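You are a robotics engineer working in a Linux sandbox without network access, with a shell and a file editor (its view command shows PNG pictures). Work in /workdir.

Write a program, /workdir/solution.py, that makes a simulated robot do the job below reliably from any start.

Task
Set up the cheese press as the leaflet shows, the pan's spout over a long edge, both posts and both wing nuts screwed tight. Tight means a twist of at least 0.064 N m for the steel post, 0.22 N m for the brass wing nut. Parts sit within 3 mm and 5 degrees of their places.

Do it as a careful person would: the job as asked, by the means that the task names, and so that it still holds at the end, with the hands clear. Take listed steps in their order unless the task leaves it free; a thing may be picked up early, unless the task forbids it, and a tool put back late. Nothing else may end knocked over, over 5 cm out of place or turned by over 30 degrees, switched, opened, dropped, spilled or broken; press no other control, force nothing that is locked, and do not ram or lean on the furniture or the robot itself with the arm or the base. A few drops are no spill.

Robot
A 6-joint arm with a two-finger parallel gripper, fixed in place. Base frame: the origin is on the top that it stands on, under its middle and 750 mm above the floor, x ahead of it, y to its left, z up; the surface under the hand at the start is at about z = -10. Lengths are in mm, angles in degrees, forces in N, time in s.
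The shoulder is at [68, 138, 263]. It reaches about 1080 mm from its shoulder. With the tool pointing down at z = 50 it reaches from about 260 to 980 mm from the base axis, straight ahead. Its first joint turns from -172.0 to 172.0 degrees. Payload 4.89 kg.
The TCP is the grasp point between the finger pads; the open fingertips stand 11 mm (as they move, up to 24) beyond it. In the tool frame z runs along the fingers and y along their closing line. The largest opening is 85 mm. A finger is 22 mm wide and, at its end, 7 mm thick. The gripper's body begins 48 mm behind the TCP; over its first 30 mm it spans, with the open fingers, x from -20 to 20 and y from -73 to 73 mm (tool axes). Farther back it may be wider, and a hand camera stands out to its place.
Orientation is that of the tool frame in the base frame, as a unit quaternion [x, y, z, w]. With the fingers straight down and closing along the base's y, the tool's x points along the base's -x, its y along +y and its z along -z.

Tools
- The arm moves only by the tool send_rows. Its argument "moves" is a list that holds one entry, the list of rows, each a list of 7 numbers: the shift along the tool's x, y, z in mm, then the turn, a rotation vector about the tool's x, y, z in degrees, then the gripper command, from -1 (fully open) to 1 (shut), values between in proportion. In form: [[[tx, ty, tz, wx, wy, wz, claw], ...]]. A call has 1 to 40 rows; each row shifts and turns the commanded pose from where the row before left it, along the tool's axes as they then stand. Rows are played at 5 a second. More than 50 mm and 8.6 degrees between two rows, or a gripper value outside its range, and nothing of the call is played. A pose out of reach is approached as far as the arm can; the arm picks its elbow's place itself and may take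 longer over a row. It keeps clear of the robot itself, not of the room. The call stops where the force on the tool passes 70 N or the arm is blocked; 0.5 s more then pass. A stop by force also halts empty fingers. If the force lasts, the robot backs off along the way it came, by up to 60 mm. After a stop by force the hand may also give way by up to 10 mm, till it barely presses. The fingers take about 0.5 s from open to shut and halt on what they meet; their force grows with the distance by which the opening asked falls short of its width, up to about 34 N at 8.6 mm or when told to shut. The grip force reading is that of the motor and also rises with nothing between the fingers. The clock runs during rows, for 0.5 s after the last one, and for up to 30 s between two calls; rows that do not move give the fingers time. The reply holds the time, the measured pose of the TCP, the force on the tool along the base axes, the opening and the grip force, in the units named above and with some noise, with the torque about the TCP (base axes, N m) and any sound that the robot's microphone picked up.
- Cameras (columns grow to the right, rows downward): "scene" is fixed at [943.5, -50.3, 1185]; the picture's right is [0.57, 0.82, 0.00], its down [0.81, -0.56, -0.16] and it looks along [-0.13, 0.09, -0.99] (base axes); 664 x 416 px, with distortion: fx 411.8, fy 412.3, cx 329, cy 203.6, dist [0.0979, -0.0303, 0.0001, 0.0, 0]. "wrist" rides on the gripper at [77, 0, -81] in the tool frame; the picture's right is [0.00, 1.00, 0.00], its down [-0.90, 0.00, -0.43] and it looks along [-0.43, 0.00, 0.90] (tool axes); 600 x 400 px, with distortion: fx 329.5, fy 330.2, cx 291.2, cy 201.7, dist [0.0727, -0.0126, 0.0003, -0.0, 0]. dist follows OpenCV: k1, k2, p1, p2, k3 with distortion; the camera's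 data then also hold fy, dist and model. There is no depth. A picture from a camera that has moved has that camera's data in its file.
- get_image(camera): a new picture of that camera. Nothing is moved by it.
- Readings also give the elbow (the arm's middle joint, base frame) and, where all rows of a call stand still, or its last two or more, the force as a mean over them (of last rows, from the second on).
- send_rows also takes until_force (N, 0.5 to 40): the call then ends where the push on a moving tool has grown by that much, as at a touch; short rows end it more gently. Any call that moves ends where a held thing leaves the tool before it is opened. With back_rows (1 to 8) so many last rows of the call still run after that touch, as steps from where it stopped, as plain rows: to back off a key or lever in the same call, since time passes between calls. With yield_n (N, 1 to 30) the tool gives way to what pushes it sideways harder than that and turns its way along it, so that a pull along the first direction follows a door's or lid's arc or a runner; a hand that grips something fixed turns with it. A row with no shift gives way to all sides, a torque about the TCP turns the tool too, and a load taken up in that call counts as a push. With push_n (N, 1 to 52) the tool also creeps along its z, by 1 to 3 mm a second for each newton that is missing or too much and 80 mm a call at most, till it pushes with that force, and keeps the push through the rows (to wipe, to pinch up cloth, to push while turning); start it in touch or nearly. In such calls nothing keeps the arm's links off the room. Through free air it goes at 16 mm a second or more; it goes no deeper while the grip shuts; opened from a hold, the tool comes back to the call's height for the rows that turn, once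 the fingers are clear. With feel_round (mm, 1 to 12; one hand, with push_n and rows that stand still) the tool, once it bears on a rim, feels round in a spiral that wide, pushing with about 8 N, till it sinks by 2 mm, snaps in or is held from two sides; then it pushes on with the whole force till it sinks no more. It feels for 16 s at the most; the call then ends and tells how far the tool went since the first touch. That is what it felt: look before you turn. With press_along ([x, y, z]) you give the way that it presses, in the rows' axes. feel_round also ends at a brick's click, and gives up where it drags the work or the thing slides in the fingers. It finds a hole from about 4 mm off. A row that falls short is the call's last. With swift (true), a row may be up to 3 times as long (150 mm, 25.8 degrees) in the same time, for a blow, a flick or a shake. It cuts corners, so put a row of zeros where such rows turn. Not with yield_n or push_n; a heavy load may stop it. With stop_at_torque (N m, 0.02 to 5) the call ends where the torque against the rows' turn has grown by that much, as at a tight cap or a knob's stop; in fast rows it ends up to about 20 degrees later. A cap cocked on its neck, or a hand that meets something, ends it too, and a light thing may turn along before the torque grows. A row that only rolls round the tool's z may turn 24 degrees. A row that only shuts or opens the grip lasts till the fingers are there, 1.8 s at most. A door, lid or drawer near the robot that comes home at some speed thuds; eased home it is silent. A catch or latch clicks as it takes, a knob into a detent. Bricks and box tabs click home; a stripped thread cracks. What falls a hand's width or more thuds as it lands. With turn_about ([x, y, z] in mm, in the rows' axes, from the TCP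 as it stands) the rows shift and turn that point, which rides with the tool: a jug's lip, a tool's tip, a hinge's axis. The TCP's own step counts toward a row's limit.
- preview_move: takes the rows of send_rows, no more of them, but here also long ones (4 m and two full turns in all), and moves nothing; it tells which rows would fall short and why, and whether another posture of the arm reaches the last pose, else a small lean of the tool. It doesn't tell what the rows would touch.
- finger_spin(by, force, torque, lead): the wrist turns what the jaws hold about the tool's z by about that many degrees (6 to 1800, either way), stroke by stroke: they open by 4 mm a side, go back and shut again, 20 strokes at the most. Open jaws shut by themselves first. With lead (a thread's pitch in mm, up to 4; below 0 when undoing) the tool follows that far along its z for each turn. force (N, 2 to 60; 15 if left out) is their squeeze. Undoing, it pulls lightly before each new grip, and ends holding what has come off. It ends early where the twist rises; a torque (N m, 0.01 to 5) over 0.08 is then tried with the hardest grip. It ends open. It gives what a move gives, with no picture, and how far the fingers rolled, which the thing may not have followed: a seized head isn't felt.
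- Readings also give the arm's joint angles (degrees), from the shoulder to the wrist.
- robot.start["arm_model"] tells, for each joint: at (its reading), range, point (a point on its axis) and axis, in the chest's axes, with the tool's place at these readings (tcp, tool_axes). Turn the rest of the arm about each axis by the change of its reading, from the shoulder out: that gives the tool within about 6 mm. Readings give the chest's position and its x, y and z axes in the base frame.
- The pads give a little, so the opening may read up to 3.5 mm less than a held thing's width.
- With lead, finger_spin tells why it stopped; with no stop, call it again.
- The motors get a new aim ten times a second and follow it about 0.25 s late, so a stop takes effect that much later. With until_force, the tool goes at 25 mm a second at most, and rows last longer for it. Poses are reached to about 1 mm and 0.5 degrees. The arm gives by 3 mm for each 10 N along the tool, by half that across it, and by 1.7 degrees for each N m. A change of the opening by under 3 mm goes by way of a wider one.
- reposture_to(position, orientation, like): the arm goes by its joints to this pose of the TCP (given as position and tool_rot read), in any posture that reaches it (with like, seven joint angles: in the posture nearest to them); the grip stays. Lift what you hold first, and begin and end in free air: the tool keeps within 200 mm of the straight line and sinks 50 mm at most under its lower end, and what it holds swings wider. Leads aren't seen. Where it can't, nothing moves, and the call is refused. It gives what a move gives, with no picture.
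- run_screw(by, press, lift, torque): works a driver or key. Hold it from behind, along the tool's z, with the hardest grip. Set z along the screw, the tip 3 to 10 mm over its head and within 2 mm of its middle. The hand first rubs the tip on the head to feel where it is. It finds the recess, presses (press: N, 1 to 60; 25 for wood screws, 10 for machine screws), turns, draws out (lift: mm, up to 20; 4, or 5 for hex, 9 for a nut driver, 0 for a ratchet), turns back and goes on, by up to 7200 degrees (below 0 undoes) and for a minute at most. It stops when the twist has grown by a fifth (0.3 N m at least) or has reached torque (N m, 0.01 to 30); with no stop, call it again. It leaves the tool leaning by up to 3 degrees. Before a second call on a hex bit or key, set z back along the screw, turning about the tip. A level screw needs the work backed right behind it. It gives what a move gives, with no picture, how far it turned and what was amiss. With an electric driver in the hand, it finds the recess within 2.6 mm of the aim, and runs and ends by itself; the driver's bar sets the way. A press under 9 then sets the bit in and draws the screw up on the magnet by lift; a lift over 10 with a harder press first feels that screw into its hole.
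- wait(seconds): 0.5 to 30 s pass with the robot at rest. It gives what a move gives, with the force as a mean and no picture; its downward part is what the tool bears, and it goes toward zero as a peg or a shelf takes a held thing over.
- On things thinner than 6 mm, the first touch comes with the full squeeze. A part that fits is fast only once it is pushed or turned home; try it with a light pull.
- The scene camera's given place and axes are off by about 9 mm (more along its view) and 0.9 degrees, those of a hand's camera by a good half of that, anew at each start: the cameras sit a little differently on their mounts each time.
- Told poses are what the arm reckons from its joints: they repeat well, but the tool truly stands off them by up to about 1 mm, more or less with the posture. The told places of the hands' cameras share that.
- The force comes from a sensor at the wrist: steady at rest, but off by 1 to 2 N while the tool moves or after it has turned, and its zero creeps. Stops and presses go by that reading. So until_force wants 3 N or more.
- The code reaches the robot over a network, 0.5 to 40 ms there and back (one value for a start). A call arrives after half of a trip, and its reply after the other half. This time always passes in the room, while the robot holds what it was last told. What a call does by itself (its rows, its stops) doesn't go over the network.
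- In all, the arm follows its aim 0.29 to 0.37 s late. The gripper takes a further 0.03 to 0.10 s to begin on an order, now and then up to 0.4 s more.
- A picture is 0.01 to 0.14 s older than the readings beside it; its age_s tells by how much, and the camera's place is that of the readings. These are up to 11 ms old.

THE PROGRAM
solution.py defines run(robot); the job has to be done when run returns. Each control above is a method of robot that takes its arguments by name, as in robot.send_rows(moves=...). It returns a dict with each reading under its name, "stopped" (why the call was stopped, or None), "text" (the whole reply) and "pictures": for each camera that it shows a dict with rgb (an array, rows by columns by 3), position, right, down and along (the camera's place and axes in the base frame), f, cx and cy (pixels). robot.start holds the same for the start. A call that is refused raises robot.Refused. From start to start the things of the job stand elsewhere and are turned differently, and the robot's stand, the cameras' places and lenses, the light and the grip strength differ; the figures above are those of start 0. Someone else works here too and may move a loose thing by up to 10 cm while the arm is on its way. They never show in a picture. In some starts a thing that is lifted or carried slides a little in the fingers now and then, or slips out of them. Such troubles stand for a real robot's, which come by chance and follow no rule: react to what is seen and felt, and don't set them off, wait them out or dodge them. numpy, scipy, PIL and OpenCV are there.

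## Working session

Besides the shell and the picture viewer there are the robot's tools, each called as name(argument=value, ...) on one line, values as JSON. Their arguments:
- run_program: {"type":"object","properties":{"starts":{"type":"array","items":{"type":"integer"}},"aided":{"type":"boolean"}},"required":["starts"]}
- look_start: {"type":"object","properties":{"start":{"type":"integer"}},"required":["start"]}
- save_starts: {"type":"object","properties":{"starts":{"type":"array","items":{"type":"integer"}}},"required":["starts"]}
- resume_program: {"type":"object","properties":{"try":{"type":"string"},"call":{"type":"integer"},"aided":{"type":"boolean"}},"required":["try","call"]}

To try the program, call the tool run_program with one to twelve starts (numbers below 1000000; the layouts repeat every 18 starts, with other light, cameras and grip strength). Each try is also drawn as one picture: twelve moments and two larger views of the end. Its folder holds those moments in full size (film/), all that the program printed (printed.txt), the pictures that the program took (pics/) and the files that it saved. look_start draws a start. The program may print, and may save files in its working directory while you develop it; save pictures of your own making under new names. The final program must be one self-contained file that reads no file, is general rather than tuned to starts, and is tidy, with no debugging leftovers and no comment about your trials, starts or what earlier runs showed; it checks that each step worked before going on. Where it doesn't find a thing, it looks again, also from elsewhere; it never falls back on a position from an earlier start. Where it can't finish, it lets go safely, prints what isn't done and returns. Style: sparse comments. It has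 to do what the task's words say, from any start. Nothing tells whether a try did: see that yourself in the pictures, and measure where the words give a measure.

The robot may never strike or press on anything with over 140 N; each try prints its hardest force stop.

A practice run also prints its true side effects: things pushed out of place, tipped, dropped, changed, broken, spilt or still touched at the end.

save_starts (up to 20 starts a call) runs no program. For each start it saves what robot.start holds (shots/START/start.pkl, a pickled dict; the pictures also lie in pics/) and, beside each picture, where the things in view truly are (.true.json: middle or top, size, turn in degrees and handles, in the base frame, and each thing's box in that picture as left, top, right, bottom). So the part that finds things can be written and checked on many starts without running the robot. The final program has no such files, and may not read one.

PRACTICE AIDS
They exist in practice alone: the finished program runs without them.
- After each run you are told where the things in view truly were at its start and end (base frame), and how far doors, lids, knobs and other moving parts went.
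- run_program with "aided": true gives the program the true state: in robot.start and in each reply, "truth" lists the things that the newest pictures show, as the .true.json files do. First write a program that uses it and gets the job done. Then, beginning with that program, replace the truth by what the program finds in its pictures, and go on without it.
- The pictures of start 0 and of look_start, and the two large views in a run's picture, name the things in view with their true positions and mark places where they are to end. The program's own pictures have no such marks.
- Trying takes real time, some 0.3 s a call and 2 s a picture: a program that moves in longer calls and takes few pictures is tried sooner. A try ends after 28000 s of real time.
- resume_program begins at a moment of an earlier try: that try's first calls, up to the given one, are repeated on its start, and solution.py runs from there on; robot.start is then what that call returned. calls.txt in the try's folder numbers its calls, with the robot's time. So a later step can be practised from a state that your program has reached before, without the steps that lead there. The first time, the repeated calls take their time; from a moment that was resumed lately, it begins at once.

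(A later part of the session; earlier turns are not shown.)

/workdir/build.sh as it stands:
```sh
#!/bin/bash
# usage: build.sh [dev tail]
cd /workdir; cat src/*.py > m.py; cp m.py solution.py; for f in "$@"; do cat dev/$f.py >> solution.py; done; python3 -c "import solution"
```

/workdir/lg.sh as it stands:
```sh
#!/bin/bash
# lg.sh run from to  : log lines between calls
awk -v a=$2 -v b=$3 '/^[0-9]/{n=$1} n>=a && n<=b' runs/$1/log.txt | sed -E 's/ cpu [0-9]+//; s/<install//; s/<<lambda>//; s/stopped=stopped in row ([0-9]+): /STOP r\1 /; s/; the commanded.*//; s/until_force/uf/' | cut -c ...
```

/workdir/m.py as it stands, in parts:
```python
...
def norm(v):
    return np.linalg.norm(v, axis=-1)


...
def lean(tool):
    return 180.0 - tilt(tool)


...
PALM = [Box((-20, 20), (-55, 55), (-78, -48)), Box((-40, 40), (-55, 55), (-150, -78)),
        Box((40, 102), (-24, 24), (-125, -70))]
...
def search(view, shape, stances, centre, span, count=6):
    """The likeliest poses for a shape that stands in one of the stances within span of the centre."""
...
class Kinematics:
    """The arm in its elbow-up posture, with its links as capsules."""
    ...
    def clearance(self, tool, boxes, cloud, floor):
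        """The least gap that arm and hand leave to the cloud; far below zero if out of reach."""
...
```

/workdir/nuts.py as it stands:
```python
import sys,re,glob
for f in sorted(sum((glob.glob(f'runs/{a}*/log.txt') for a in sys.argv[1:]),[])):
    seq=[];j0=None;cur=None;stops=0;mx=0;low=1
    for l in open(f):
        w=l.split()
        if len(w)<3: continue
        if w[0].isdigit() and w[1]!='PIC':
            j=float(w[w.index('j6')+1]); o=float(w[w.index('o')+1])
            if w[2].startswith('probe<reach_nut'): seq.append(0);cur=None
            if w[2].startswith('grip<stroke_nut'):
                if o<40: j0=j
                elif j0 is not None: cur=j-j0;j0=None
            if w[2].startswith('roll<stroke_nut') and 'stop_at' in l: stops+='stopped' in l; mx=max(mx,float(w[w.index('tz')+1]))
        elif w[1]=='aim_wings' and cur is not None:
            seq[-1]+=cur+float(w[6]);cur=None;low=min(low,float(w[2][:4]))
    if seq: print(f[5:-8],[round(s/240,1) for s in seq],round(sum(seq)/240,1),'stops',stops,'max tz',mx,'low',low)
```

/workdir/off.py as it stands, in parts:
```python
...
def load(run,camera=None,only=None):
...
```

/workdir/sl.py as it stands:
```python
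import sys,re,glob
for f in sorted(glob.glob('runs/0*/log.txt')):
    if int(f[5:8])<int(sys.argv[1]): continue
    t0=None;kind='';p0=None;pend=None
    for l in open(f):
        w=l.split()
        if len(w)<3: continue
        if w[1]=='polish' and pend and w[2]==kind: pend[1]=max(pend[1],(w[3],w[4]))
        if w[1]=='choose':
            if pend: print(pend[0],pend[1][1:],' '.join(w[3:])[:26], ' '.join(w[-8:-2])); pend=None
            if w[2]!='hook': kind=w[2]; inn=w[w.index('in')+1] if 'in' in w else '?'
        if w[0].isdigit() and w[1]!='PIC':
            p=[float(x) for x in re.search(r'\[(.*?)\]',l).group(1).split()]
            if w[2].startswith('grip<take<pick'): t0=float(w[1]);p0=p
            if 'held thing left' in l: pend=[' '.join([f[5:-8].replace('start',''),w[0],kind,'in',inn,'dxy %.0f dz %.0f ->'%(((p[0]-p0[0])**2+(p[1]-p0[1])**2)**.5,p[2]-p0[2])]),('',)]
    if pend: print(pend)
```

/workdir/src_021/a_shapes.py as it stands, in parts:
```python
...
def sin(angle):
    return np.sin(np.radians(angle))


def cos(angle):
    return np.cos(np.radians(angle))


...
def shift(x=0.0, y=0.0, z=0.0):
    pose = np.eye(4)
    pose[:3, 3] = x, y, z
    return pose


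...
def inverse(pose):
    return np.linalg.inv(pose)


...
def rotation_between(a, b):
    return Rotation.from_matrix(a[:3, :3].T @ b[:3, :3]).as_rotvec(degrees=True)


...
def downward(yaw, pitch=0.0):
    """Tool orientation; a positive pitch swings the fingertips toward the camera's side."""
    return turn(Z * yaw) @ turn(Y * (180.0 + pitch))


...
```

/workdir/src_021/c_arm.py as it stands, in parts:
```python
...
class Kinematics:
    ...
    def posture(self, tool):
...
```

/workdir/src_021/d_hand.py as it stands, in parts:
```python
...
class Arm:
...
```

```bash
cd /workdir; ./lg.sh 021_start120 148 166 260; python3 sl.py 21; python3 nuts.py 021; grep -h gauge_nut runs/021*/log.txt | head -60; grep -l "leant" runs/021*/*.txt
```

```text
148 PIC wrist look<close_views<inspect
149 366.8 follow<go<look [631.6 176.8 315.7] F [-0.1 -0.1 0.1] tz 0.01 o 85.2 j6 4.6 
150 PIC wrist look<close_views<inspect
  ## track_bed False 0.62/0.82 d [-0.3  0.2] -0.04 
  ## inspect post 0.50/1.00 off [ 0.1  0.1 -4.2]  True 
  ## choose pan 0 at [ 357.8 -279.6    7.5] lean 7 [-72.5 147.4  -5.3] in 7 w 4.5 c 10
151 369.3 grip<pick [631.6 176.9 315.5] F [0.11 0.16 0.65] tz 0.0 o 19.9 j6 4.2 
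152 374.5 follow<go<look [322.2 -288.2 203.8] F [0.1 0.1 1.2] tz 0.0 o 19.9 j6 -85.9 
153 PIC wrist look<pick
  ## pinpoint pan 0.54/1.00 [ 358.4 -279.5    7.5] 
154 378.5 follow<go<pick [296.7 -295.5 93.3] F [-0.4 -1.7 0.9] tz 0.1 o 19.9 j6 -4.3 
155 PIC wrist pick
  ## pinpoint pan 0.56/0.83 [ 358.4 -279.1    7.5] 
156 382.0 probe<pick uf=7 [298.5 -299.6 45.5] F [-0.1 -0.3 -1.0] tz 0.01 o 19.9 j6 -3.5 
157 383.2 probe<pick uf=7 [298.4 -300.9 38.9] F [-0.3 0.3 0.4] tz 0.02 o 19.9 j6 -3.8 
158 384.3 grip<take<pick [298.3 -301.0 38.9] F [-0.15 0.08 0.6] tz -0.01 o 3.6 j6 -4.3 
159 386.3 probe<lift<pick uf=20 [297.9 -300.4 68.9] F [0.5 -0.3 -1.4] tz 0.0 o 3.6 j6 -4.3 
160 390.1 follow<go<place [311.0 -90.0 140.9] F [0.2 -1.1 -1.2] tz 0.0 o 3.6 j6 20.8 out of reach, approached as far as the a=row 15 (row 15: the arm would meet the robot's body; short by 15.0 mm 
  !! fitting the pan: the arm was held up: out of reach
161 391.9 probe<lift<put_back uf=20 [310.6 -90.1 171.4] F [-0.2 0.2 -1.7] tz -0.01 o 3.6 j6 20.7 
162 396.2 follow<go<put_back [299.4 -301.2 69.8] F [-0.4 0.3 -0.9] tz 0.01 o 3.6 j6 -3.8 
163 400.4 probe<put_back<let_go uf=4 [299.4 -300.1 39.0] F [-0.3 0.1 -1.4] tz -0.01 o 3.6 j6 -3.7 STOP r18 the force on the tool changed by as much as was ask
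164 401.4 grip<release<let_go [299.4 -300.3 39.0] F [-0.2 0.07 -0.11] tz -0.01 o 14.8 j6 -3.7 
165 402.3 grip<let_go<retry [299.4 -300.3 39.0] F [-0.21 0.12 0.21] tz -0.01 o 14.8 j6 -3.7 
166 404.3 follow<withdraw<let_go [299.5 -300.1 99.8] F [-0.1 0.3 -0.9] tz -0.03 o 14.8 j6 -3.7 
021_122 209 follower in 0 dxy 91 dz 62 -> ('t1',) 0 at [ 401. -100.8 8.8] le in 0 w 25.8 c 2
021_122 258 pusher in 0 dxy 172 dz 34 -> ('t1',) 0 at [ 452.6 -104.6 7.1] l in 0 w 47.6 c 1
021_122 381 yoke in 0 dxy 0 dz 29 -> ('t1',) 0 at [871.4 230.1 15.4] le in 0 w 30 c 10
021_123 230 pusher in 0 dxy 157 dz 35 -> ('t0',) 0 at [ 454.9 -132.8 7.3] l in 0 w 47.6 c 1
021_123 441 nut in 0 dxy 0 dz 30 -> ('t0',) -1 at [848.7 289.4 8.4] le in 0 w 18.7 c 1
021_124 313 spring in 0 dxy 258 dz 46 -> ('t1',) -1 at [600.7 75.8 -9.9] le in 0 w 20.2 c 2
021_124 336 spring in 0 dxy 33 dz 55 -> ('t92',) -1 at [744.9 129. -2.5] le in 0 w 20.2 c 11
021_124 367 spring in 0 dxy 93 dz 34 -> ('t2',) -1 at [718.2 132.4 -1.6] l in 0 w 20.2 c 4
021_124 544 nut in 0 dxy 123 dz 34 -> ('t0',) -1 at [730.3 319.6 -1.6] l in 0 w 18.7 c 2
021_124 567 nut in 0 dxy 1 dz 30 -> ('t0',) -1 at [725.8 317.6 -2. ] l in 0 w 18.7 c 2
021_130 434 nut in 0 dxy 253 dz 87 -> ('t1',) 1 at [605.7 53.2 -9.5] lea in 0 w 18.7 c 0
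021_130 457 nut in 0 dxy 23 dz 43 -> ('t1',) 1 at [606.7 54. -10.3] lea in 0 w 18.7 c 0
021_start121 [8.6, 8.5, 0.9, 0.6, 0.0] 18.6 stops 0 max tz 0 low 0.39
021_start122 [8.6, 8.6, 0.8, 0.6, 0.0] 18.7 stops 0 max tz 0.07 low 0.4
021_start123 [8.7, 8.6, 0.8, 0.6, 0.0] 18.7 stops 0 max tz 0.07 low 0.38
021_start124 [8.5, 8.4, 1.1, 0.6, 0.0] 18.6 stops 0 max tz 0.04 low 0.58
021_start125 [8.7, 8.6, 0.8, 0.6, 0.0] 18.7 stops 0 max tz 0.2 low 0.38
021_start126 [8.6, 8.6, 0.8, 0.6, 0.0] 18.6 stops 0 max tz 0 low 0.49
021_start127 [8.8, 8.6, 0.8, 0.6, 0.0] 18.7 stops 0 max tz 0.02 low 0.36
021_start128 [8.6, 8.3, 1.1, 0.6, 0.0] 18.6 stops 0 max tz 0 low 0.49
021_start129 [8.5, 8.6, 0.9, 0.6, 0.0] 18.7 stops 0 max tz 0.05 low 0.55
021_start130 [8.4, 8.7, 1.0, 0.6, 0.0] 18.7 stops 0 max tz 0.01 low 0.45
021_start131 [8.6, 8.5, 1.0, 0.6, 0.0] 18.7 stops 0 max tz 0.19 low 0.53
559 1152.3 grip<close_views<gauge_nut [544.7 43.2 263.1] F [2.74 3.33 -1.9] tz -0.09 o 85.1 j6 135.3 
561 PIC wrist look<close_views<gauge_nut
563 PIC wrist look<close_views<gauge_nut
  ## gauge_nut -1 0.4 0.56/0.91 d [0.1 0.2 0.6] cpu 134
641 1289.8 grip<close_views<gauge_nut [677.2 178.4 263.5] F [3.24 3.65 -1.38] tz -0.11 o 85.1 j6 131.1 
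643 PIC wrist look<close_views<gauge_nut
645 PIC wrist look<close_views<gauge_nut
  ## gauge_nut 1 0.5 0.53/0.91 d [0.6 0.4 0.8] cpu 146
729 1431.9 grip<close_views<gauge_nut [676.4 178.7 262.8] F [0.13 0.16 -0.45] tz -0.02 o 85.1 j6 4.4 
731 PIC wrist look<close_views<gauge_nut
733 PIC wrist look<close_views<gauge_nut
  ## gauge_nut 1 -0.4 0.58/0.91 d [1.  0.4 0.8] cpu 153
735 PIC wrist look<close_views<gauge_nut
737 PIC wrist look<close_views<gauge_nut
  ## gauge_nut -1 -0.2 0.52/0.92 d [ 1.2 -0.1 -0. ] cpu 156
594 1333.4 grip<close_views<gauge_nut [591.2 -6.9 263.1] F [-0.18 0.07 -2.65] tz -0.01 o 85.2 j6 139.1 
596 PIC wrist look<close_views<gauge_nut
598 PIC wrist look<close_views<gauge_nut
  ## gauge_nut -1 0.4 0.47/0.91 d [-0.1  0.1  0.2] cpu 261
674 1464.0 grip<close_views<gauge_nut [732.6 121.5 263.3] F [-0.25 0.31 -2.38] tz -0.02 o 85.2 j6 154.1 
676 PIC wrist look<close_views<gauge_nut
678 PIC wrist look<close_views<gauge_nut
  ## gauge_nut 1 0.4 0.51/0.91 d [-0.5 -0.   0.2] cpu 272
760 1602.9 grip<close_views<gauge_nut [733.0 120.4 262.8] F [-0.41 0.16 -0.4] tz -0.01 o 85.2 j6 0.7 
762 PIC wrist look<close_views<gauge_nut
764 PIC wrist look<close_views<gauge_nut
  ## gauge_nut 1 -0.4 0.53/0.91 d [-0.2 -0.1  0.1] cpu 280
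766 PIC wrist look<close_views<gauge_nut
768 PIC wrist look<close_views<gauge_nut
  ## gauge_nut -1 -0.2 0.43/0.90 d [-0.  -0.2 -0.2] cpu 283
591 1280.3 grip<close_views<gauge_nut [557.2 14.3 262.5] F [-0.41 -3.11 -1.95] tz -0.01 o 85.2 j6 139.3 
593 PIC wrist look<close_views<gauge_nut
595 PIC wrist look<close_views<gauge_nut
  ## gauge_nut -1 0.4 0.56/0.90 d [-0.  -0.1 -0. ] cpu 214
669 1407.9 grip<close_views<gauge_nut [692.6 147.8 263.0] F [0.48 -1.22 -0.61] tz 0.0 o 85.2 j6 -25.9 
671 PIC wrist look<close_views<gauge_nut
673 PIC wrist look<close_views<gauge_nut
  ## gauge_nut 1 0.4 0.58/0.91 d [-0.3  0.  -0.1] cpu 226
756 1548.2 grip<close_views<gauge_nut [692.7 147.7 262.2] F [0.35 -0.7 -0.63] tz 0.0 o 85.2 j6 9.3 
758 PIC wrist look<close_views<gauge_nut
760 PIC wrist look<close_views<gauge_nut
  ## gauge_nut 1 -0.5 0.56/0.91 d [-0.1 -0.4 -0.4] cpu 233
762 PIC wrist look<close_views<gauge_nut
764 PIC wrist look<close_views<gauge_nut
  ## gauge_nut -1 -0.2 0.53/0.91 d [ 0.  -0.2  0.2] cpu 237
709 1667.0 grip<close_views<gauge_nut [744.7 -141.7 252.6] F [1.5 -1.29 -5.17] tz -0.02 o 85.2 j6 55.2 
711 PIC wrist look<close_views<gauge_nut
713 PIC wrist look<close_views<gauge_nut
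  ## gauge_nut -1 0.5 0.52/0.92 d [-0.1 -0.2  0.5] cpu 397
791 1794.7 grip<close_views<gauge_nut [738.0 47.9 252.9] F [1.16 -0.85 -4.68] tz -0.04 o 85.2 j6 52.3 
793 PIC wrist look<close_views<gauge_nut
795 PIC wrist look<close_views<gauge_nut
  ## gauge_nut 1 0.6 0.54/0.91 d [-0.3  1.   0.7] cpu 407
904 1968.0 grip<close_views<gauge_nut [737.4 48.2 251.6] F [-0.05 -0.29 -0.52] tz -0.01 o 85.2 j6 -33.5 
906 PIC wrist look<close_views<gauge_nut
908 PIC wrist look<close_views<gauge_nut
  ## gauge_nut 1 -0.5 0.57/0.91 d [0.  1.  0.3] cpu 415
910 PIC wrist look<close_views<gauge_nut
912 PIC wrist look<close_views<gauge_nut
  ## gauge_nut -1 -0.1 0.53/0.92 d [0.  1.2 0.3] cpu 418
```

```bash
cd /workdir; grep -h "out of reach" runs/0*/log.txt | grep -v '!!' | cut -c1-260 | head -30; grep -n "^160 \|^ *160" runs/021_start120/calls.txt | cut -c1-1200; cat ex.py t9.py; ls dev
```

```text
905 3757.6 follow<go<look [224.2 254.8 260.6] F [0.5 -7.8 2.2] tz 0.01 o 85.1 j6 -15.8 out of reach, approached as far as the a=row 11 (row 11: the arm would meet the robot's body; short by 7.0 mm a
160 390.1 follow<go<place [311.0 -90.0 140.9] F [0.2 -1.1 -1.2] tz 0.0 o 3.6 j6 20.8 out of reach, approached as far as the a=row 15 (row 15: the arm would meet the robot's body; short by 15.0 mm 
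187 504.4 follow<go<place [310.8 -86.6 140.0] F [0.1 0.1 -1.6] tz 0.0 o 3.6 j6 21.9 out of reach, approached as far as the a=row 15 (row 15: the arm would meet the robot's body; short by 11.0 mm 
214 618.7 follow<go<place [310.4 -86.0 140.6] F [-0.8 -0.9 -2.1] tz 0.02 o 3.6 j6 22.0 out of reach, approached as far as the a=row 15 (row 15: the arm would meet the robot's body; short by 10.0 mm 
241 733.5 follow<go<place [311.1 -88.1 141.5] F [-0.3 -0.3 -1.8] tz -0.01 o 3.6 j6 22.4 out of reach, approached as far as the a=row 15 (row 15: the arm would meet the robot's body; short by 13.0 mm 
268 849.3 follow<go<place [310.7 -90.7 141.3] F [-0.2 -0.8 -1.4] tz 0.01 o 3.6 j6 21.6 out of reach, approached as far as the a=row 15 (row 15: the arm would meet the robot's body; short by 15.0 mm 
295 963.4 follow<go<place [311.0 -85.5 140.5] F [-0.1 -0.1 -0.8] tz -0.01 o 3.6 j6 22.6 out of reach, approached as far as the a=row 15 (row 15: the arm would meet the robot's body; short by 9.0 mm a
322 1074.7 follow<go<place [310.3 -95.0 140.4] F [0.2 -0.5 -1.4] tz -0.02 o 3.6 j6 20.6 out of reach, approached as far as the a=row 15 (row 15: the arm would meet the robot's body; short by 18.0 mm 
349 1188.4 follow<go<place [310.3 -88.8 140.7] F [-0.2 0.1 -1.6] tz 0.01 o 3.6 j6 21.6 out of reach, approached as far as the a=row 15 (row 15: the arm would meet the robot's body; short by 12.0 mm 
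178 494.1 follow<go<place [300.0 -114.0 140.6] F [1.0 -0.6 -0.6] tz -0.01 o 3.6 j6 20.8 out of reach, approached as far as the a=row 13 (row 13: the arm would meet the robot's body; short by 12.0 mm 
205 606.7 follow<go<place [298.3 -122.3 141.1] F [-0.3 -0.1 -1.5] tz 0.0 o 3.6 j6 17.9 out of reach, approached as far as the a=row 13 (row 13: the arm would meet the robot's body; short by 19.0 mm 
232 718.6 follow<go<place [300.9 -109.6 141.3] F [-1.0 -0.2 -1.4] tz 0.01 o 3.6 j6 21.1 out of reach, approached as far as the a=row 13 (row 13: the arm would meet the robot's body; short by 6.0 mm a
259 831.6 follow<go<place [299.3 -117.3 140.7] F [-0.4 -0.9 -1.6] tz 0.0 o 3.6 j6 19.2 out of reach, approached as far as the a=row 13 (row 13: the arm would meet the robot's body; short by 14.0 mm 
286 937.6 follow<go<place [298.8 -117.0 141.6] F [0.2 -0.3 -0.9] tz -0.02 o 3.6 j6 19.0 out of reach, approached as far as the a=row 13 (row 13: the arm would meet the robot's body; short by 14.0 mm 
160:160 390.1 s send_rows
from drops import *
class R: pass
def job_at(run,n,count=3):
    run='runs/'+run
    ns=[k for k in sorted(int(f[-8:-4]) for f in glob.glob(run+'/p*.pkl')) if k<=n][-count:]
    st=pickle.load(open(f'{run}/p{ns[-1]:04d}.pkl','rb'))['state']
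    r=R(); r.start=pickle.load(open(run+'/start.pkl','rb')); j=Job(r); j.table=st['table']
    for a,P,f in st['things']:
        t=Thing(a,P); t.fitted=f; j.things.append(t)
    j.bed=j.loose('bed')[0]
    for t in j.things:
        if t.fitted: j.fitted[t.kind,int(np.sign(round(apply(inverse(j.bed.pose),t.middle)[0]/95)))]=t
    return j,load(run,Camera(st['mount']),ns)
def target(vs):
    A=np.zeros((3,3)); b=np.zeros(3)
    for v in vs:
        d=(v.carrier@MOUNT)[:3,:3]@GAZE; M=np.eye(3)-np.outer(d,d); A+=M; b+=M@(v.carrier@MOUNT)[:3,3]
    return np.linalg.solve(A,b)
def exam(j,vs,k):
    f=j.ranked(k,[j.polish(k,s,vs) for s in j.locate(k,vs,target(vs),30+0.4*SHAPES[k].radius)[:3]],0)
    return f[0] if f else None
if __name__=='__main__':
    ims=[]
    for a in sys.argv[1:]:
        run,n,k=a.split(':'); j,vs=job_at(run,int(n)); s=exam(j,vs,k); sh=SHAPES[k]
        print(a,round(s.score,2),apply(s.pose,sh.middle),s.pose[:3,2],[round(judge([v],sh,s.pose).score,2) for v in vs])
        pickle.dump(s.pose,open(f'/tmp/{a}.pkl','wb'))
        for v,it in zip(vs,([(sh,s.pose)],[],[])): ims.append(crop(v,apply(s.pose,sh.middle),it,int(25+1.1*sh.radius),300))
    mont(ims,'v/a.png',3,1)
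from off import *
import json
LEAF={6:(365,28,93),10:(384,-143,104),11:(311,305,30),12:(363,321,51)}
class R: pass
for s in map(int,sys.argv[1:]):
    r=R(); r.start=pickle.load(open(f'shots/{s}/start.pkl','rb'))
    T=truth(json.load(open(f'shots/{s}/pics/000_scene.true.json'))['things'])
    j=Job(r); j.things=[Thing(k,P) for k,P in T]; j.bed=j.loose('bed')[0]; j.table=j.bed.pose[2,3]
    if s in LEAF: j.things.append(Thing('leaflet',shift(*LEAF[s][:2],j.table)@turn(Z*LEAF[s][2])))
    j.leaflet=j.loose('leaflet')[0]; j.rib_heading=heading(j.loose('bar')[0].pose)
    print(s,end=' '); tm=0; j.leaflet.pose=j.free_place_for_leaflet()
    for k,p in PARTS.items():
        for side in p.sides:
            th,(_,h,_)=j.choose(k,side)
            tool=nudged(th.pose@h,Z*30); j.load=th; j.held=inverse(h)
            j.arm.reply=dict(position=tool[:3,3],tool_rot=Rotation.from_matrix(tool[:3,:3]).as_quat(),opening=p.width)
            c,sp=j.best_spin(k,side,inverse(h),j.cloud(th))
            goal=nudged(j.seat(k,side)@turn(Z*sp)@h,Z*(p.mouth-p.seat+30)); ways=list(j.low_ways(goal))
            got=[]; j.arm.follow=lambda w,*a,**kw: got.append(w)
            t=time.time(); j.go(goal,ways=ways); tm=max(tm,time.time()-t)
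            i=[n for n,w in enumerate(ways) if w is got[0]]
            rows=sum(len(j.kinematics.between(a,b,26,8,True)) for a,b in zip([tool,*got[0]],got[0]))
            print('%s:%s/%d'%(k[:3],i[0] if i else '-',rows),end=' ')
            j.load=None; th.pose=j.seat(k,side)@shift(z=-5*(k=='post'))@turn(Z*sp);th.fitted=True;j.fitted[k,side]=th
    print(round(tm,1),flush=True)
dropper.py
dropper0.py
full.py
gather.py
log.py
tipper.py
```

```bash
cd /workdir; cat > dev/body.py <<'E'


def run(robot):
    import pickle
    arm = Arm(robot); rng = np.random.default_rng(0); out = []
    while len(out) < 260:
        az, z, yaw, pitch = rng.uniform(-60, 60), rng.uniform(20, 450), rng.uniform(-150, 150), rng.uniform(-35, 45) * (rng.random() < .7)
        poses = [shift(r * cos(az), r * sin(az), z) @ downward(az + yaw, pitch) for r in range(550, 200, -10)]
        p = arm.kinematics.posture(poses[0])
        if not p or abs(p.roll) > 150: continue
        rows = [[*map(float, (inverse(a) @ b)[:3, 3]), *map(float, rotation_between(a, b)), -1.0] for a, b in zip([arm.tool, *poses], poses)]
        try:
            r = robot.preview_move(moves=[rows])
        except robot.Refused as e:
            r = dict(text='refused ' + str(e))
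        out.append((poses, r['text']))
    pickle.dump((robot.start, out), open('body.pkl', 'wb'))
    print(out[0][1][:600])
E
./build.sh body
```

```text
(no output)
```

run_program(starts=[120], aided=true)

```text
start 120: the program ran to its end; ended at 12 s after 260 calls; force stops 0; side effects: none; picture: runs/022_start120/film.png
truly, at the start (base frame, mm): marble press bed middle [611.0, 106.0, 19.0], turned 48.0 degrees; drip pan middle [366.0, -287.0, 18.0], turned 49.0 degrees; cheese mold middle [529.0, -123.0, 43.0], turned 49.0 degrees; follower disc middle [396.0, -115.0, 25.0], turned 49.0 degrees; pusher block middle [476.0, -221.0, 31.0], turned 49.0 degrees; maple press bar middle [918.0, 185.0, 24.0], turned 45.0 degrees; coil spring middle [760.0, 201.0, 24.0], turned 45.0 degrees; coil spring middle [799.0, 240.0, 24.0], turned 45.0 degrees; walnut yoke middle [873.0, 230.0, 22.0], turned 45.0 degrees; brass washer middle [1032.0, 302.0, 18.0], turned 45.0 degrees; brass washer middle [989.0, 344.0, 18.0], turned 45.0 degrees; steel post middle [840.0, 376.0, 101.0], turned 45.0 degrees; brass wing nut middle [849.0, 290.0, 19.0], turned 45.0 degrees; steel post middle [897.0, 433.0, 101.0], turned 45.0 degrees; brass wing nut middle [909.0, 350.0, 19.0], turned 45.0 degrees; cheese press leaflet middle [367.0, 321.0, 133.0], turned 51.0 degrees
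truly, at the end (base frame, mm): marble press bed middle [611.0, 106.0, 19.0], turned 48.0 degrees; drip pan middle [366.0, -287.0, 18.0], turned 49.0 degrees; cheese mold middle [529.0, -123.0, 43.0], turned 49.0 degrees; follower disc middle [396.0, -115.0, 25.0], turned 49.0 degrees; pusher block middle [476.0, -221.0, 31.0], turned 49.0 degrees; maple press bar middle [918.0, 185.0, 24.0], turned 45.0 degrees; coil spring middle [760.0, 201.0, 24.0], turned 45.0 degrees; coil spring middle [799.0, 240.0, 24.0], turned 45.0 degrees; walnut yoke middle [873.0, 230.0, 22.0], turned 45.0 degrees; brass washer middle [1032.0, 302.0, 18.0], turned 45.0 degrees; brass washer middle [989.0, 344.0, 18.0], turned 45.0 degrees; steel post middle [840.0, 376.0, 101.0], turned 45.0 degrees; brass wing nut middle [849.0, 290.0, 19.0], turned 45.0 degrees; steel post middle [897.0, 433.0, 101.0], turned 45.0 degrees; brass wing nut middle [909.0, 350.0, 19.0], turned 45.0 degrees; cheese press leaflet middle [367.0, 321.0, 133.0], turned 51.0 degrees
would fall short: row 27, 28, 29, 30, 31, 32, 33, 34, 35 (row 27: the arm would meet the robot's body; short by 7.0 mm and 0.0 degrees; no clear posture reaches the last pose from here; it does with the tool turned by [-29.0, -7.0, 0.0] degrees about the base axes)
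```

```bash
cd /workdir; ./build.sh log full; cat > bd.py <<'E'
from m import *
import pickle,re
np.set_printoptions(precision=0,suppress=True,linewidth=200)
st,out=pickle.load(open('runs/022_start120/body.pkl','rb'))
K=Kinematics(st); rows=[]
import collections
why=collections.Counter()
for poses,t in out:
    m=re.search(r'short: row (\d+).*?\(row \d+: ([^;]*);',t)
    if not m: why['none']+=1; continue
    i=int(m[1])-1; why[m[2]]+=1
    P=poses[i]; p=K.posture(P)
    if p is None: why['None']+=1; continue
    w=p.links[4][0]-K.origin; kn=p.links[6][1]-K.origin
    rows.append([p.bend,norm(w[:2]),w[2],norm(kn[:2]),kn[2],norm((P[:3,3]-K.origin)[:2]),P[2,3],lean(P),p.roll,i,'body' in m[2], K.clearance(P,PALM,np.zeros((0,3)),0)>-900])
rows=np.array(rows); print(why,K.origin,K.upper,K.fore,K.offsets)
rows=rows[np.argsort(rows[:,0])]
print(rows[:25]); print(np.percentile(rows[:,0],[5,25,50,75,95])); print('missed',rows[:,-1].sum())
r=rows[np.argsort(rows[:,2])]; print(r[::6])
E
python3 bd.py
```

```text
Counter({"the arm would meet the robot's body": 171, 'None': 138, 'none': 76, 'joint 6 at its end (1 is at the shoulder)': 8, "the arm can't take that pose from this posture": 5}) [ 60.   0. 263.] 425.0083514641444 392.0241135151535 [138.   7. 134.]
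[[  95.  480.  270.  589.  237.  502.  282.   26.  138.    0.    0.    1.]
 [ 108.  240.  415.  365.  415.  365.  436.    0.  131.   15.    1.    1.]
 [ 114.  257.  362.  381.  362.  381.  383.    0.   10.   14.    1.    1.]
 [ 118.  249.  344.  374.  347.  355.  405.   32.   87.   15.    1.    1.]
 [ 120.  235.  339.  360.  325.  354.  354.   14. -123.   17.    1.    1.]
 [ 122.  370.  141.  489.  145.  521.  177.   17.   98.    0.    0.    1.]
 [ 124.  298.  241.  403.  183.  352.  269.   43.   32.   17.    1.    1.]
 [ 125.  213.  310.  340.  325.  356.  355.   16. -124.   15.    1.    1.]
 [ 126.  240.  281.  365.  289.  356.  349.   33.   81.   15.    1.    1.]
 [ 128.  216.  288.  342.  272.  320.  297.   11. -145.   20.    1.    1.]
 [ 131.  136.  309.  255.  250.  215.  325.   39.   20.   28.    1.    1.]
 [ 133.  195.  260.  324.  260.  324.  281.    0.  -85.   19.    1.    1.]
 [ 134.  208.  243.  334.  223.  263.  273.   28.  115.   24.    1.    1.]
 [ 136.  199.  236.  327.  236.  327.  257.    0. -142.   19.    1.    1.]
 [ 139.  167.  238.  291.  197.  266.  250.   30.   35.   25.    1.    1.]
 [ 139.  139.  254.  274.  254.  274.  275.    0. -142.   24.    1.    1.]
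 [ 140.  113.  256.  244.  214.  150.  259.   25.  -13.   34.    1.    1.]
 [ 141.  185.  204.  313.  184.  271.  210.   12.    7.   25.    1.    1.]
 [ 142.  175.  202.  306.  202.  306.  223.    0. -136.   21.    1.    1.]
 [ 143.  134.  228.  258.  178.  200.  234.   31.   15.   29.    1.    1.]
 [ 143.  184.  187.  314.  187.  307.  209.    5.  -95.   21.    1.    1.]
 [ 143.  191.  178.  319.  158.  256.  249.   45.  -74.   25.    1.    1.]
 [ 144.  116.  226.  245.  179.  171.  228.   28. -175.   32.    1.    0.]
 [ 146.  218.  108.  331.   57.  199.  117.   33.  -19.   31.    1.    1.]
 [ 148.  114.  198.  241.  147.  181.  203.   31.   11.   31.    1.    1.]]
[115. 134. 145. 159. 160.]
missed 45.0
[[ 160.  146.    5.  280.    5.  287.   26.    3.  -89.   22.    1.    1.]
 [ 160.  127.   73.  263.   73.  263.   94.    0. -124.   23.    1.    1.]
 [ 160.  112.   93.  250.   84.  235.  106.    6. -164.   26.    1.    1.]
 [ 157.  114.  118.  241.   69.  184.  123.   30. -168.   32.    1.    1.]
 [ 143.  184.  187.  314.  187.  307.  209.    5.  -95.   21.    1.    1.]
 [ 136.  199.  236.  327.  236.  327.  257.    0. -142.   19.    1.    1.]
 [ 133.  195.  260.  324.  260.  324.  281.    0.  -85.   19.    1.    1.]
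 [ 120.  235.  339.  360.  325.  354.  354.   14. -123.   17.    1.    1.]]
```

```bash
cd /workdir; cat >> bd.py <<'E'
print()
L=[]
for poses,t in out:
    m=re.search(r'short: row (\d+)(.*?)\(row \d+: ([^;]*); short by ([\d.]+)',t)
    if m and 'body' in m[3]:
        P=poses[int(m[1])-1]; p=K.posture(P)
        if p: L.append([*P[:3,3],*P[:3,2]*100,*P[:3,0]*100,p.azimuth,p.bend,p.roll,float(m[4]),m[2].count(',')+1,36-int(m[1])])
L=np.array(L); print(L[np.argsort(L[:,10])])
P=shift(311,-90,141)@downward(0); print(K.posture(P)[:3])
E
python3 bd.py | tail -48
```

```text
 [ 133.  195.  260.  324.  260.  324.  281.    0.  -85.   19.    1.    1.]
 [ 120.  235.  339.  360.  325.  354.  354.   14. -123.   17.    1.    1.]]

[[ 250.  312.  436.   -0.   -0. -100.    7.  100.   -0.   37.  108.  131.    7.   20.   20.]
 [ 218.  347.  383.    0.    0. -100.  -82.  -57.   -0.   45.  114.   10.    7.   21.   21.]
 [ 313.  249.  405.   39.  -37.  -84.  -61.   58.  -54.   44.  118.   87.   10.   20.   20.]
 [ 190.  329.  354.  -23.    9.  -97.   91.  -35.  -25.   37.  120. -123.    9.   18.   18.]
 [ 202. -322.  269.   59.   34.  -73.   64.   36.   68. -110.  124.   32.    8.   18.   18.]
 [ 304.  259.  355.   25.  -10.  -96.   89.  -38.   27.   34.  125. -124.    7.   20.   20.]
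 [ 306.  257.  349.   44.  -33.  -84.  -67.   50.  -55.   46.  126.   81.    6.   20.   20.]
 [ 196.  290.  297.  -20.    0.  -98.   98.   -2.  -20.   35.  128. -145.    5.   15.   15.]
 [ 253.   96.  325.  -24.   58.  -78.  -30.   72.   63.  -42.  131.   20.    8.    7.    7.]
 [ 234.  274.  281.   -0.    0. -100.   48.  -88.   -0.   33.  133.  -85.    9.   16.   16.]
 [ 252.  180.  273.   12.  -46.  -88.  -22.   85.  -47.   37.  134.  115.    4.   11.   11.]
 [ 217.  287.  257.   -0.    0. -100.  100.   -1.   -0.   37.  136. -142.   11.   16.   16.]
 [ 189. -233.  250.   43.   24.  -87.   76.   42.   49. -112.  139.   35.   11.   10.   10.]
 [ 206.  232.  275.   -0.    0. -100.   99.  -17.   -0.   28.  139. -142.   12.   11.   11.]
 [ 210.  -14.  259.  -34.   26.  -90.  -72.   55.   43.  -52.  140.  -13.    9.    1.    1.]
 [ 166.  250.  210.  -19.  -10.  -98.  -86.  -46.   21.   36.  141.    7.    4.   10.   10.]
 [ 213.  265.  223.   -0.    0. -100.   98.  -17.   -0.   34.  142. -136.    8.   14.   14.]
 [ 260.    6.  234.  -13.   50.  -86.  -21.   83.   52.  -58.  143.   15.   10.    6.    6.]
 [ 209.  268.  209.    6.   -6. -100.   69.  -71.    9.   39.  143.  -95.    5.   14.   14.]
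 [ 233.  189.  249.   48.  -51.  -71.   49.  -52.   70.   55.  143.  -74.    9.   10.   10.]
 [ 228.   31.  228.  -29.   37.  -88.   54.  -70.  -47.  -47.  144. -175.    5.    3.    3.]
 [ 180. -159.  117.  -31.   45.  -84.  -47.   69.   55.  -78.  146.  -19.   12.    4.    4.]
 [ 237.   38.  203.  -21.   47.  -86.  -36.   78.   51.  -52.  148.   11.   12.    4.    4.]
 [ 174.  269.  177.    0.   -0. -100.  -38.   93.   -0.   40.  149.  108.    6.   12.   12.]
 [ 259.  -26.  190.   -3.   42.  -91.   -6.   90.   42.  -65.  150.   19.    4.    6.    6.]
 [ 246.  204.  191.   36.  -21.  -91.   78.  -46.   42.   39.  153. -112.    4.   12.   12.]
 [ 154. -234.   73.  -29.    3.  -96.  -95.    9.   29.  -83.  157.  -77.   12.    8.    8.]
 [ 205.   44.   84.  -49.   26.  -83.  -73.   39.   56.  -35.  157.   -5.    6.    1.    1.]
 [ 190.  130.  123.  -43.   27.  -86.   73.  -47.  -50.  -18.  157. -168.    4.    3.    3.]
 [ 174. -257.   77.    0.    0. -100.  -72.  -69.   -0.  -95.  158. -139.    9.   11.   11.]
 [ 195. -121.   95.  -14.   30.  -94.  -40.   86.   33.  -80.  159.  -14.   12.    3.    3.]
 [ 127. -204.   91.  -17.   17.  -97.  -67.   70.   24.  -96.  159.  -50.    4.    4.    4.]
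 [ 160. -230.  101.  -14.   -1.  -99.   99.    4.  -14.  -90.  159.   88.   13.    8.    8.]
 [ 176. -218.  126.    0.   -0. -100.  -88.   48.   -0.  -95.  159.  -66.    5.    8.    8.]
 [ 198.  212.  118.    0.    0. -100.  -11.  -99.   -0.   25.  159.  -59.    4.    9.    9.]
 [ 299.   83.  117.    0.    0. -100.  -84.  -54.   -0.  -13.  159.  -46.    5.   11.   11.]
 [ 142. -194.  116.  -39.   -1.  -92.   92.    2.  -39.  -78.  159.  101.    9.    4.    4.]
 [ 232. -157.   79.   23.   32.  -92.  -54.  -75.  -39.  -94.  160. -151.    5.    8.    8.]
 [ 322. -136.  136.   -4.  -58.  -81.   -6.  -81.   58.  -29.  160. -119.    5.   15.   15.]
 [ 195. -201.  126.    0.    0. -100.  -70.  -72.   -0.  -90.  160. -136.    8.    8.    8.]
 [ 306.   94.   94.   -0.    0. -100.   41.  -91.   -0.  -10.  160. -124.    4.   12.   12.]
 [ 247. -170.   76.   51.   33.  -79.   66.   43.   61. -107.  160.   33.    9.   10.   10.]
 [ 251.  214.   26.   -1.    5. -100.   27.  -96.   -5.   17.  160.  -89.    4.   13.   13.]
 [ 271.  102.  106.   -9.    5.  -99.   89.  -45.  -10.  -11.  160. -164.    9.    9.    9.]]
(np.float64(-49.89543048294831), np.float64(155.33173877293888), np.float64(-49.89543048294831))
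```

```bash
cd /workdir; grep -l "^905 3757.6" runs/0*/log.txt; ls runs/021_start121/film; python3 - <<'E'
import pickle
for r in ('021_start120','021_start124'):
    s=pickle.load(open(f'runs/{r}/start.pkl','rb'))
    print({k:v for k,v in s.items() if k in('position','joint angles','elbow','chest position')}, s['pictures']['scene']['position'])
E
```

```text
runs/018_start2/log.txt
00_0s.png
01_44s.png
02_129s.png
03_189s.png
04_271s.png
05_377s.png
06_516s.png
07_710s.png
08_976s.png
09_1147s.png
10_1340s.png
11_1487s.png
{'position': [575.4, 120.3, 275.0], 'joint angles': [-1.5, 7.8, 0.0, 107.5, 115.2, 90.0, -1.4], 'elbow': [117.9, 5.2, 684.0], 'chest position': [-0.0, -0.0, 262.8]} [1093.5 -231.4 1471.4]
{'position': [541.4, -201.0, 278.9], 'joint angles': [-37.5, 6.5, 0.0, 108.3, 114.9, 90.0, -37.5], 'elbow': [102.9, -24.0, 685.0], 'chest position': [-0.1, 0.2, 262.9]} [1138.5  110.1 1107.9]
```

View /workdir/runs/021_start121/film.png

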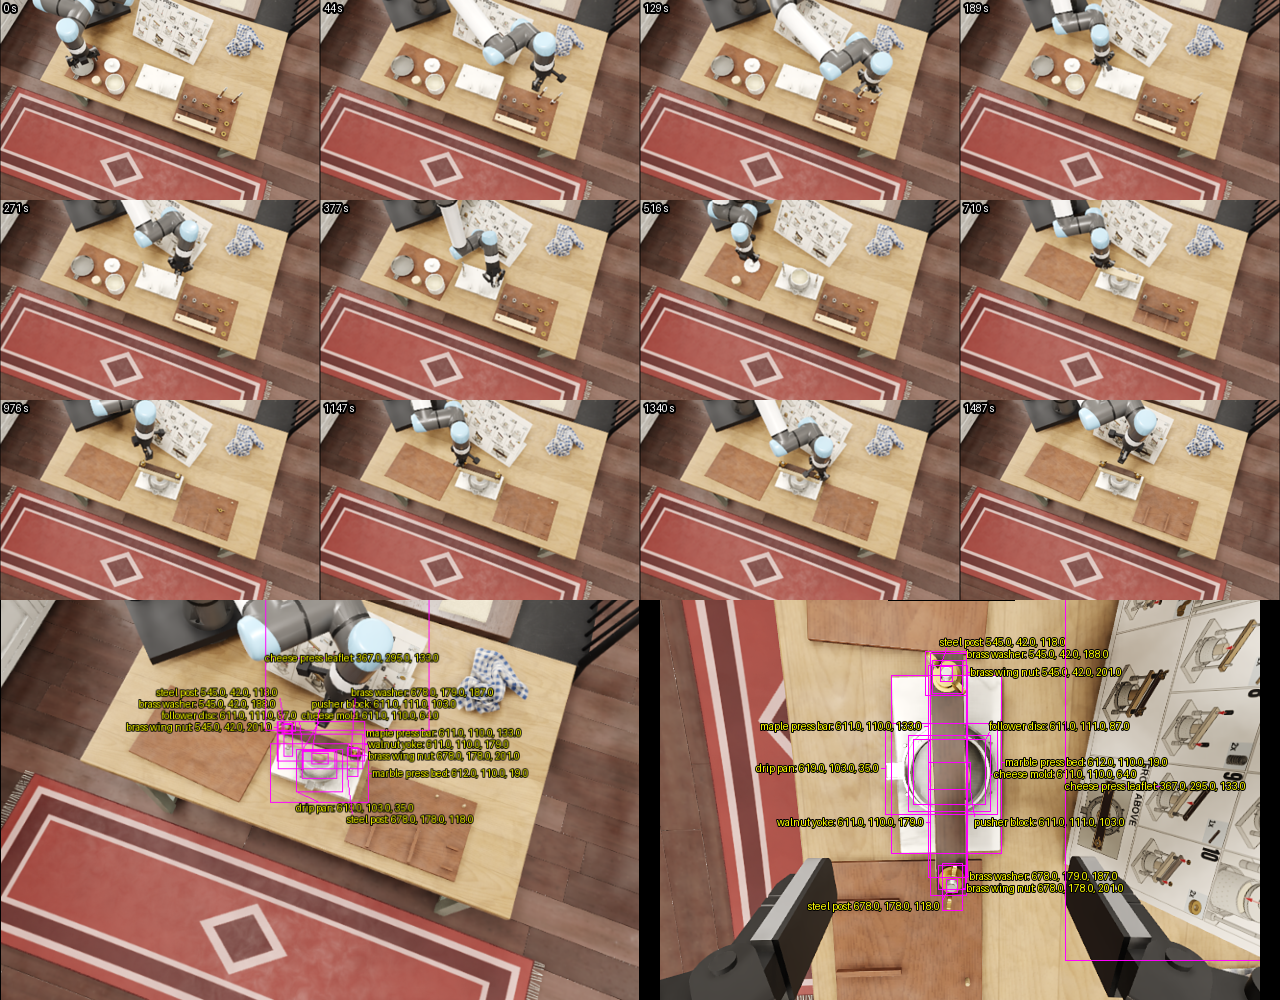

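```bash
cd /workdir; cat > bd2.py <<'E'
from m import *
import pickle,re
np.set_printoptions(precision=0,suppress=True,linewidth=200)
st,out=pickle.load(open('runs/022_start120/body.pkl','rb'))
K=Kinematics(st); bad=[];ok=[]
def feat(P,p):
    e=p.links[1][1]; o=np.array([cos(p.azimuth),sin(p.azimuth),0])
    return [p.azimuth,p.bend,*e,(e-K.origin)@o,norm((P[:3,3]-K.origin)[:2]),P[2,3],lean(P)]
for poses,t in out:
    m=re.search(r'short: row (\d+)(.*?)\(row \d+: ([^;]*); short by ([\d.]+)',t)
    n=int(m[1])-1 if m else 35
    for i,P in enumerate(poses[:n+1]):
        p=K.posture(P)
        if p: (ok if i<n else bad if 'body' in m[3] else []).append(feat(P,p))
bad=np.array(bad);ok=np.array(ok); b=bad[bad[:,1]<156]; print(b[np.argsort(b[:,0])])
s=ok[(ok[:,0]>10)&(ok[:,5]<-90)]; print(len(s)); print(s[np.argsort(s[:,0])][::4])
E
python3 bd2.py
```

```text
[[-112.  139.  264.  132.  638. -200.  266.  250.   30.]
 [-110.  124.  207.   -0.  685.  -49.  352.  269.   43.]
 [ -78.  146.  192.   43.  688.  -14.  199.  117.   33.]
 [ -65.  150.   82.  283.  608. -249.  200.  190.   25.]
 [ -58.  143.   50.  275.  615. -238.  200.  234.   31.]
 [ -52.  148.   15.  282.  607. -250.  181.  203.   31.]
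 [ -52.  140.   -1.  299.  589. -272.  150.  259.   25.]
 [ -47.  144.  -14.  285.  599. -260.  171.  228.   28.]
 [ -42.  131.  -37.  273.  603. -254.  215.  325.   39.]
 [  28.  139. -218.    6.  613. -241.  274.  275.    0.]
 [  33.  133. -162.   19.  650. -176.  324.  281.    0.]
 [  34.  125. -159.   20.  652. -171.  356.  355.   16.]
 [  34.  142. -157.   19.  653. -169.  306.  223.    0.]
 [  35.  128. -151.   22.  656. -161.  320.  297.   11.]
 [  36.  141. -149.   19.  657. -158.  271.  210.   12.]
 [  37.  120. -145.   18.  659. -153.  354.  354.   14.]
 [  37.  134. -145.   18.  659. -153.  263.  273.   28.]
 [  37.  108. -144.   19.  660. -152.  365.  436.    0.]
 [  37.  136. -151.   13.  656. -160.  327.  257.    0.]
 [  39.  153. -142.   13.  661. -147.  276.  191.   25.]
 [  39.  143. -140.   14.  662. -146.  307.  209.    5.]
 [  40.  149. -143.   11.  661. -149.  292.  177.    0.]
 [  44.  118. -136.    4.  665. -139.  355.  405.   32.]
 [  45.  114. -131.    4.  667. -133.  381.  383.    0.]
 [  46.  126. -131.    2.  667. -132.  356.  349.   33.]
 [  55.  143. -127.  -26.  668. -128.  256.  249.   45.]]
540
[[  10.  122. -197. ...  253.  405.   23.]
 [  10.  121. -187. ...  263.  405.   23.]
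 [  10.  134.  -77. ...  358.  246.    0.]
 ...
 [  43.  115. -113. ...  385.  405.   32.]
 [  45.  123. -108. ...  386.  349.   33.]
 [  46.  111. -109. ...  411.  383.    0.]]
```

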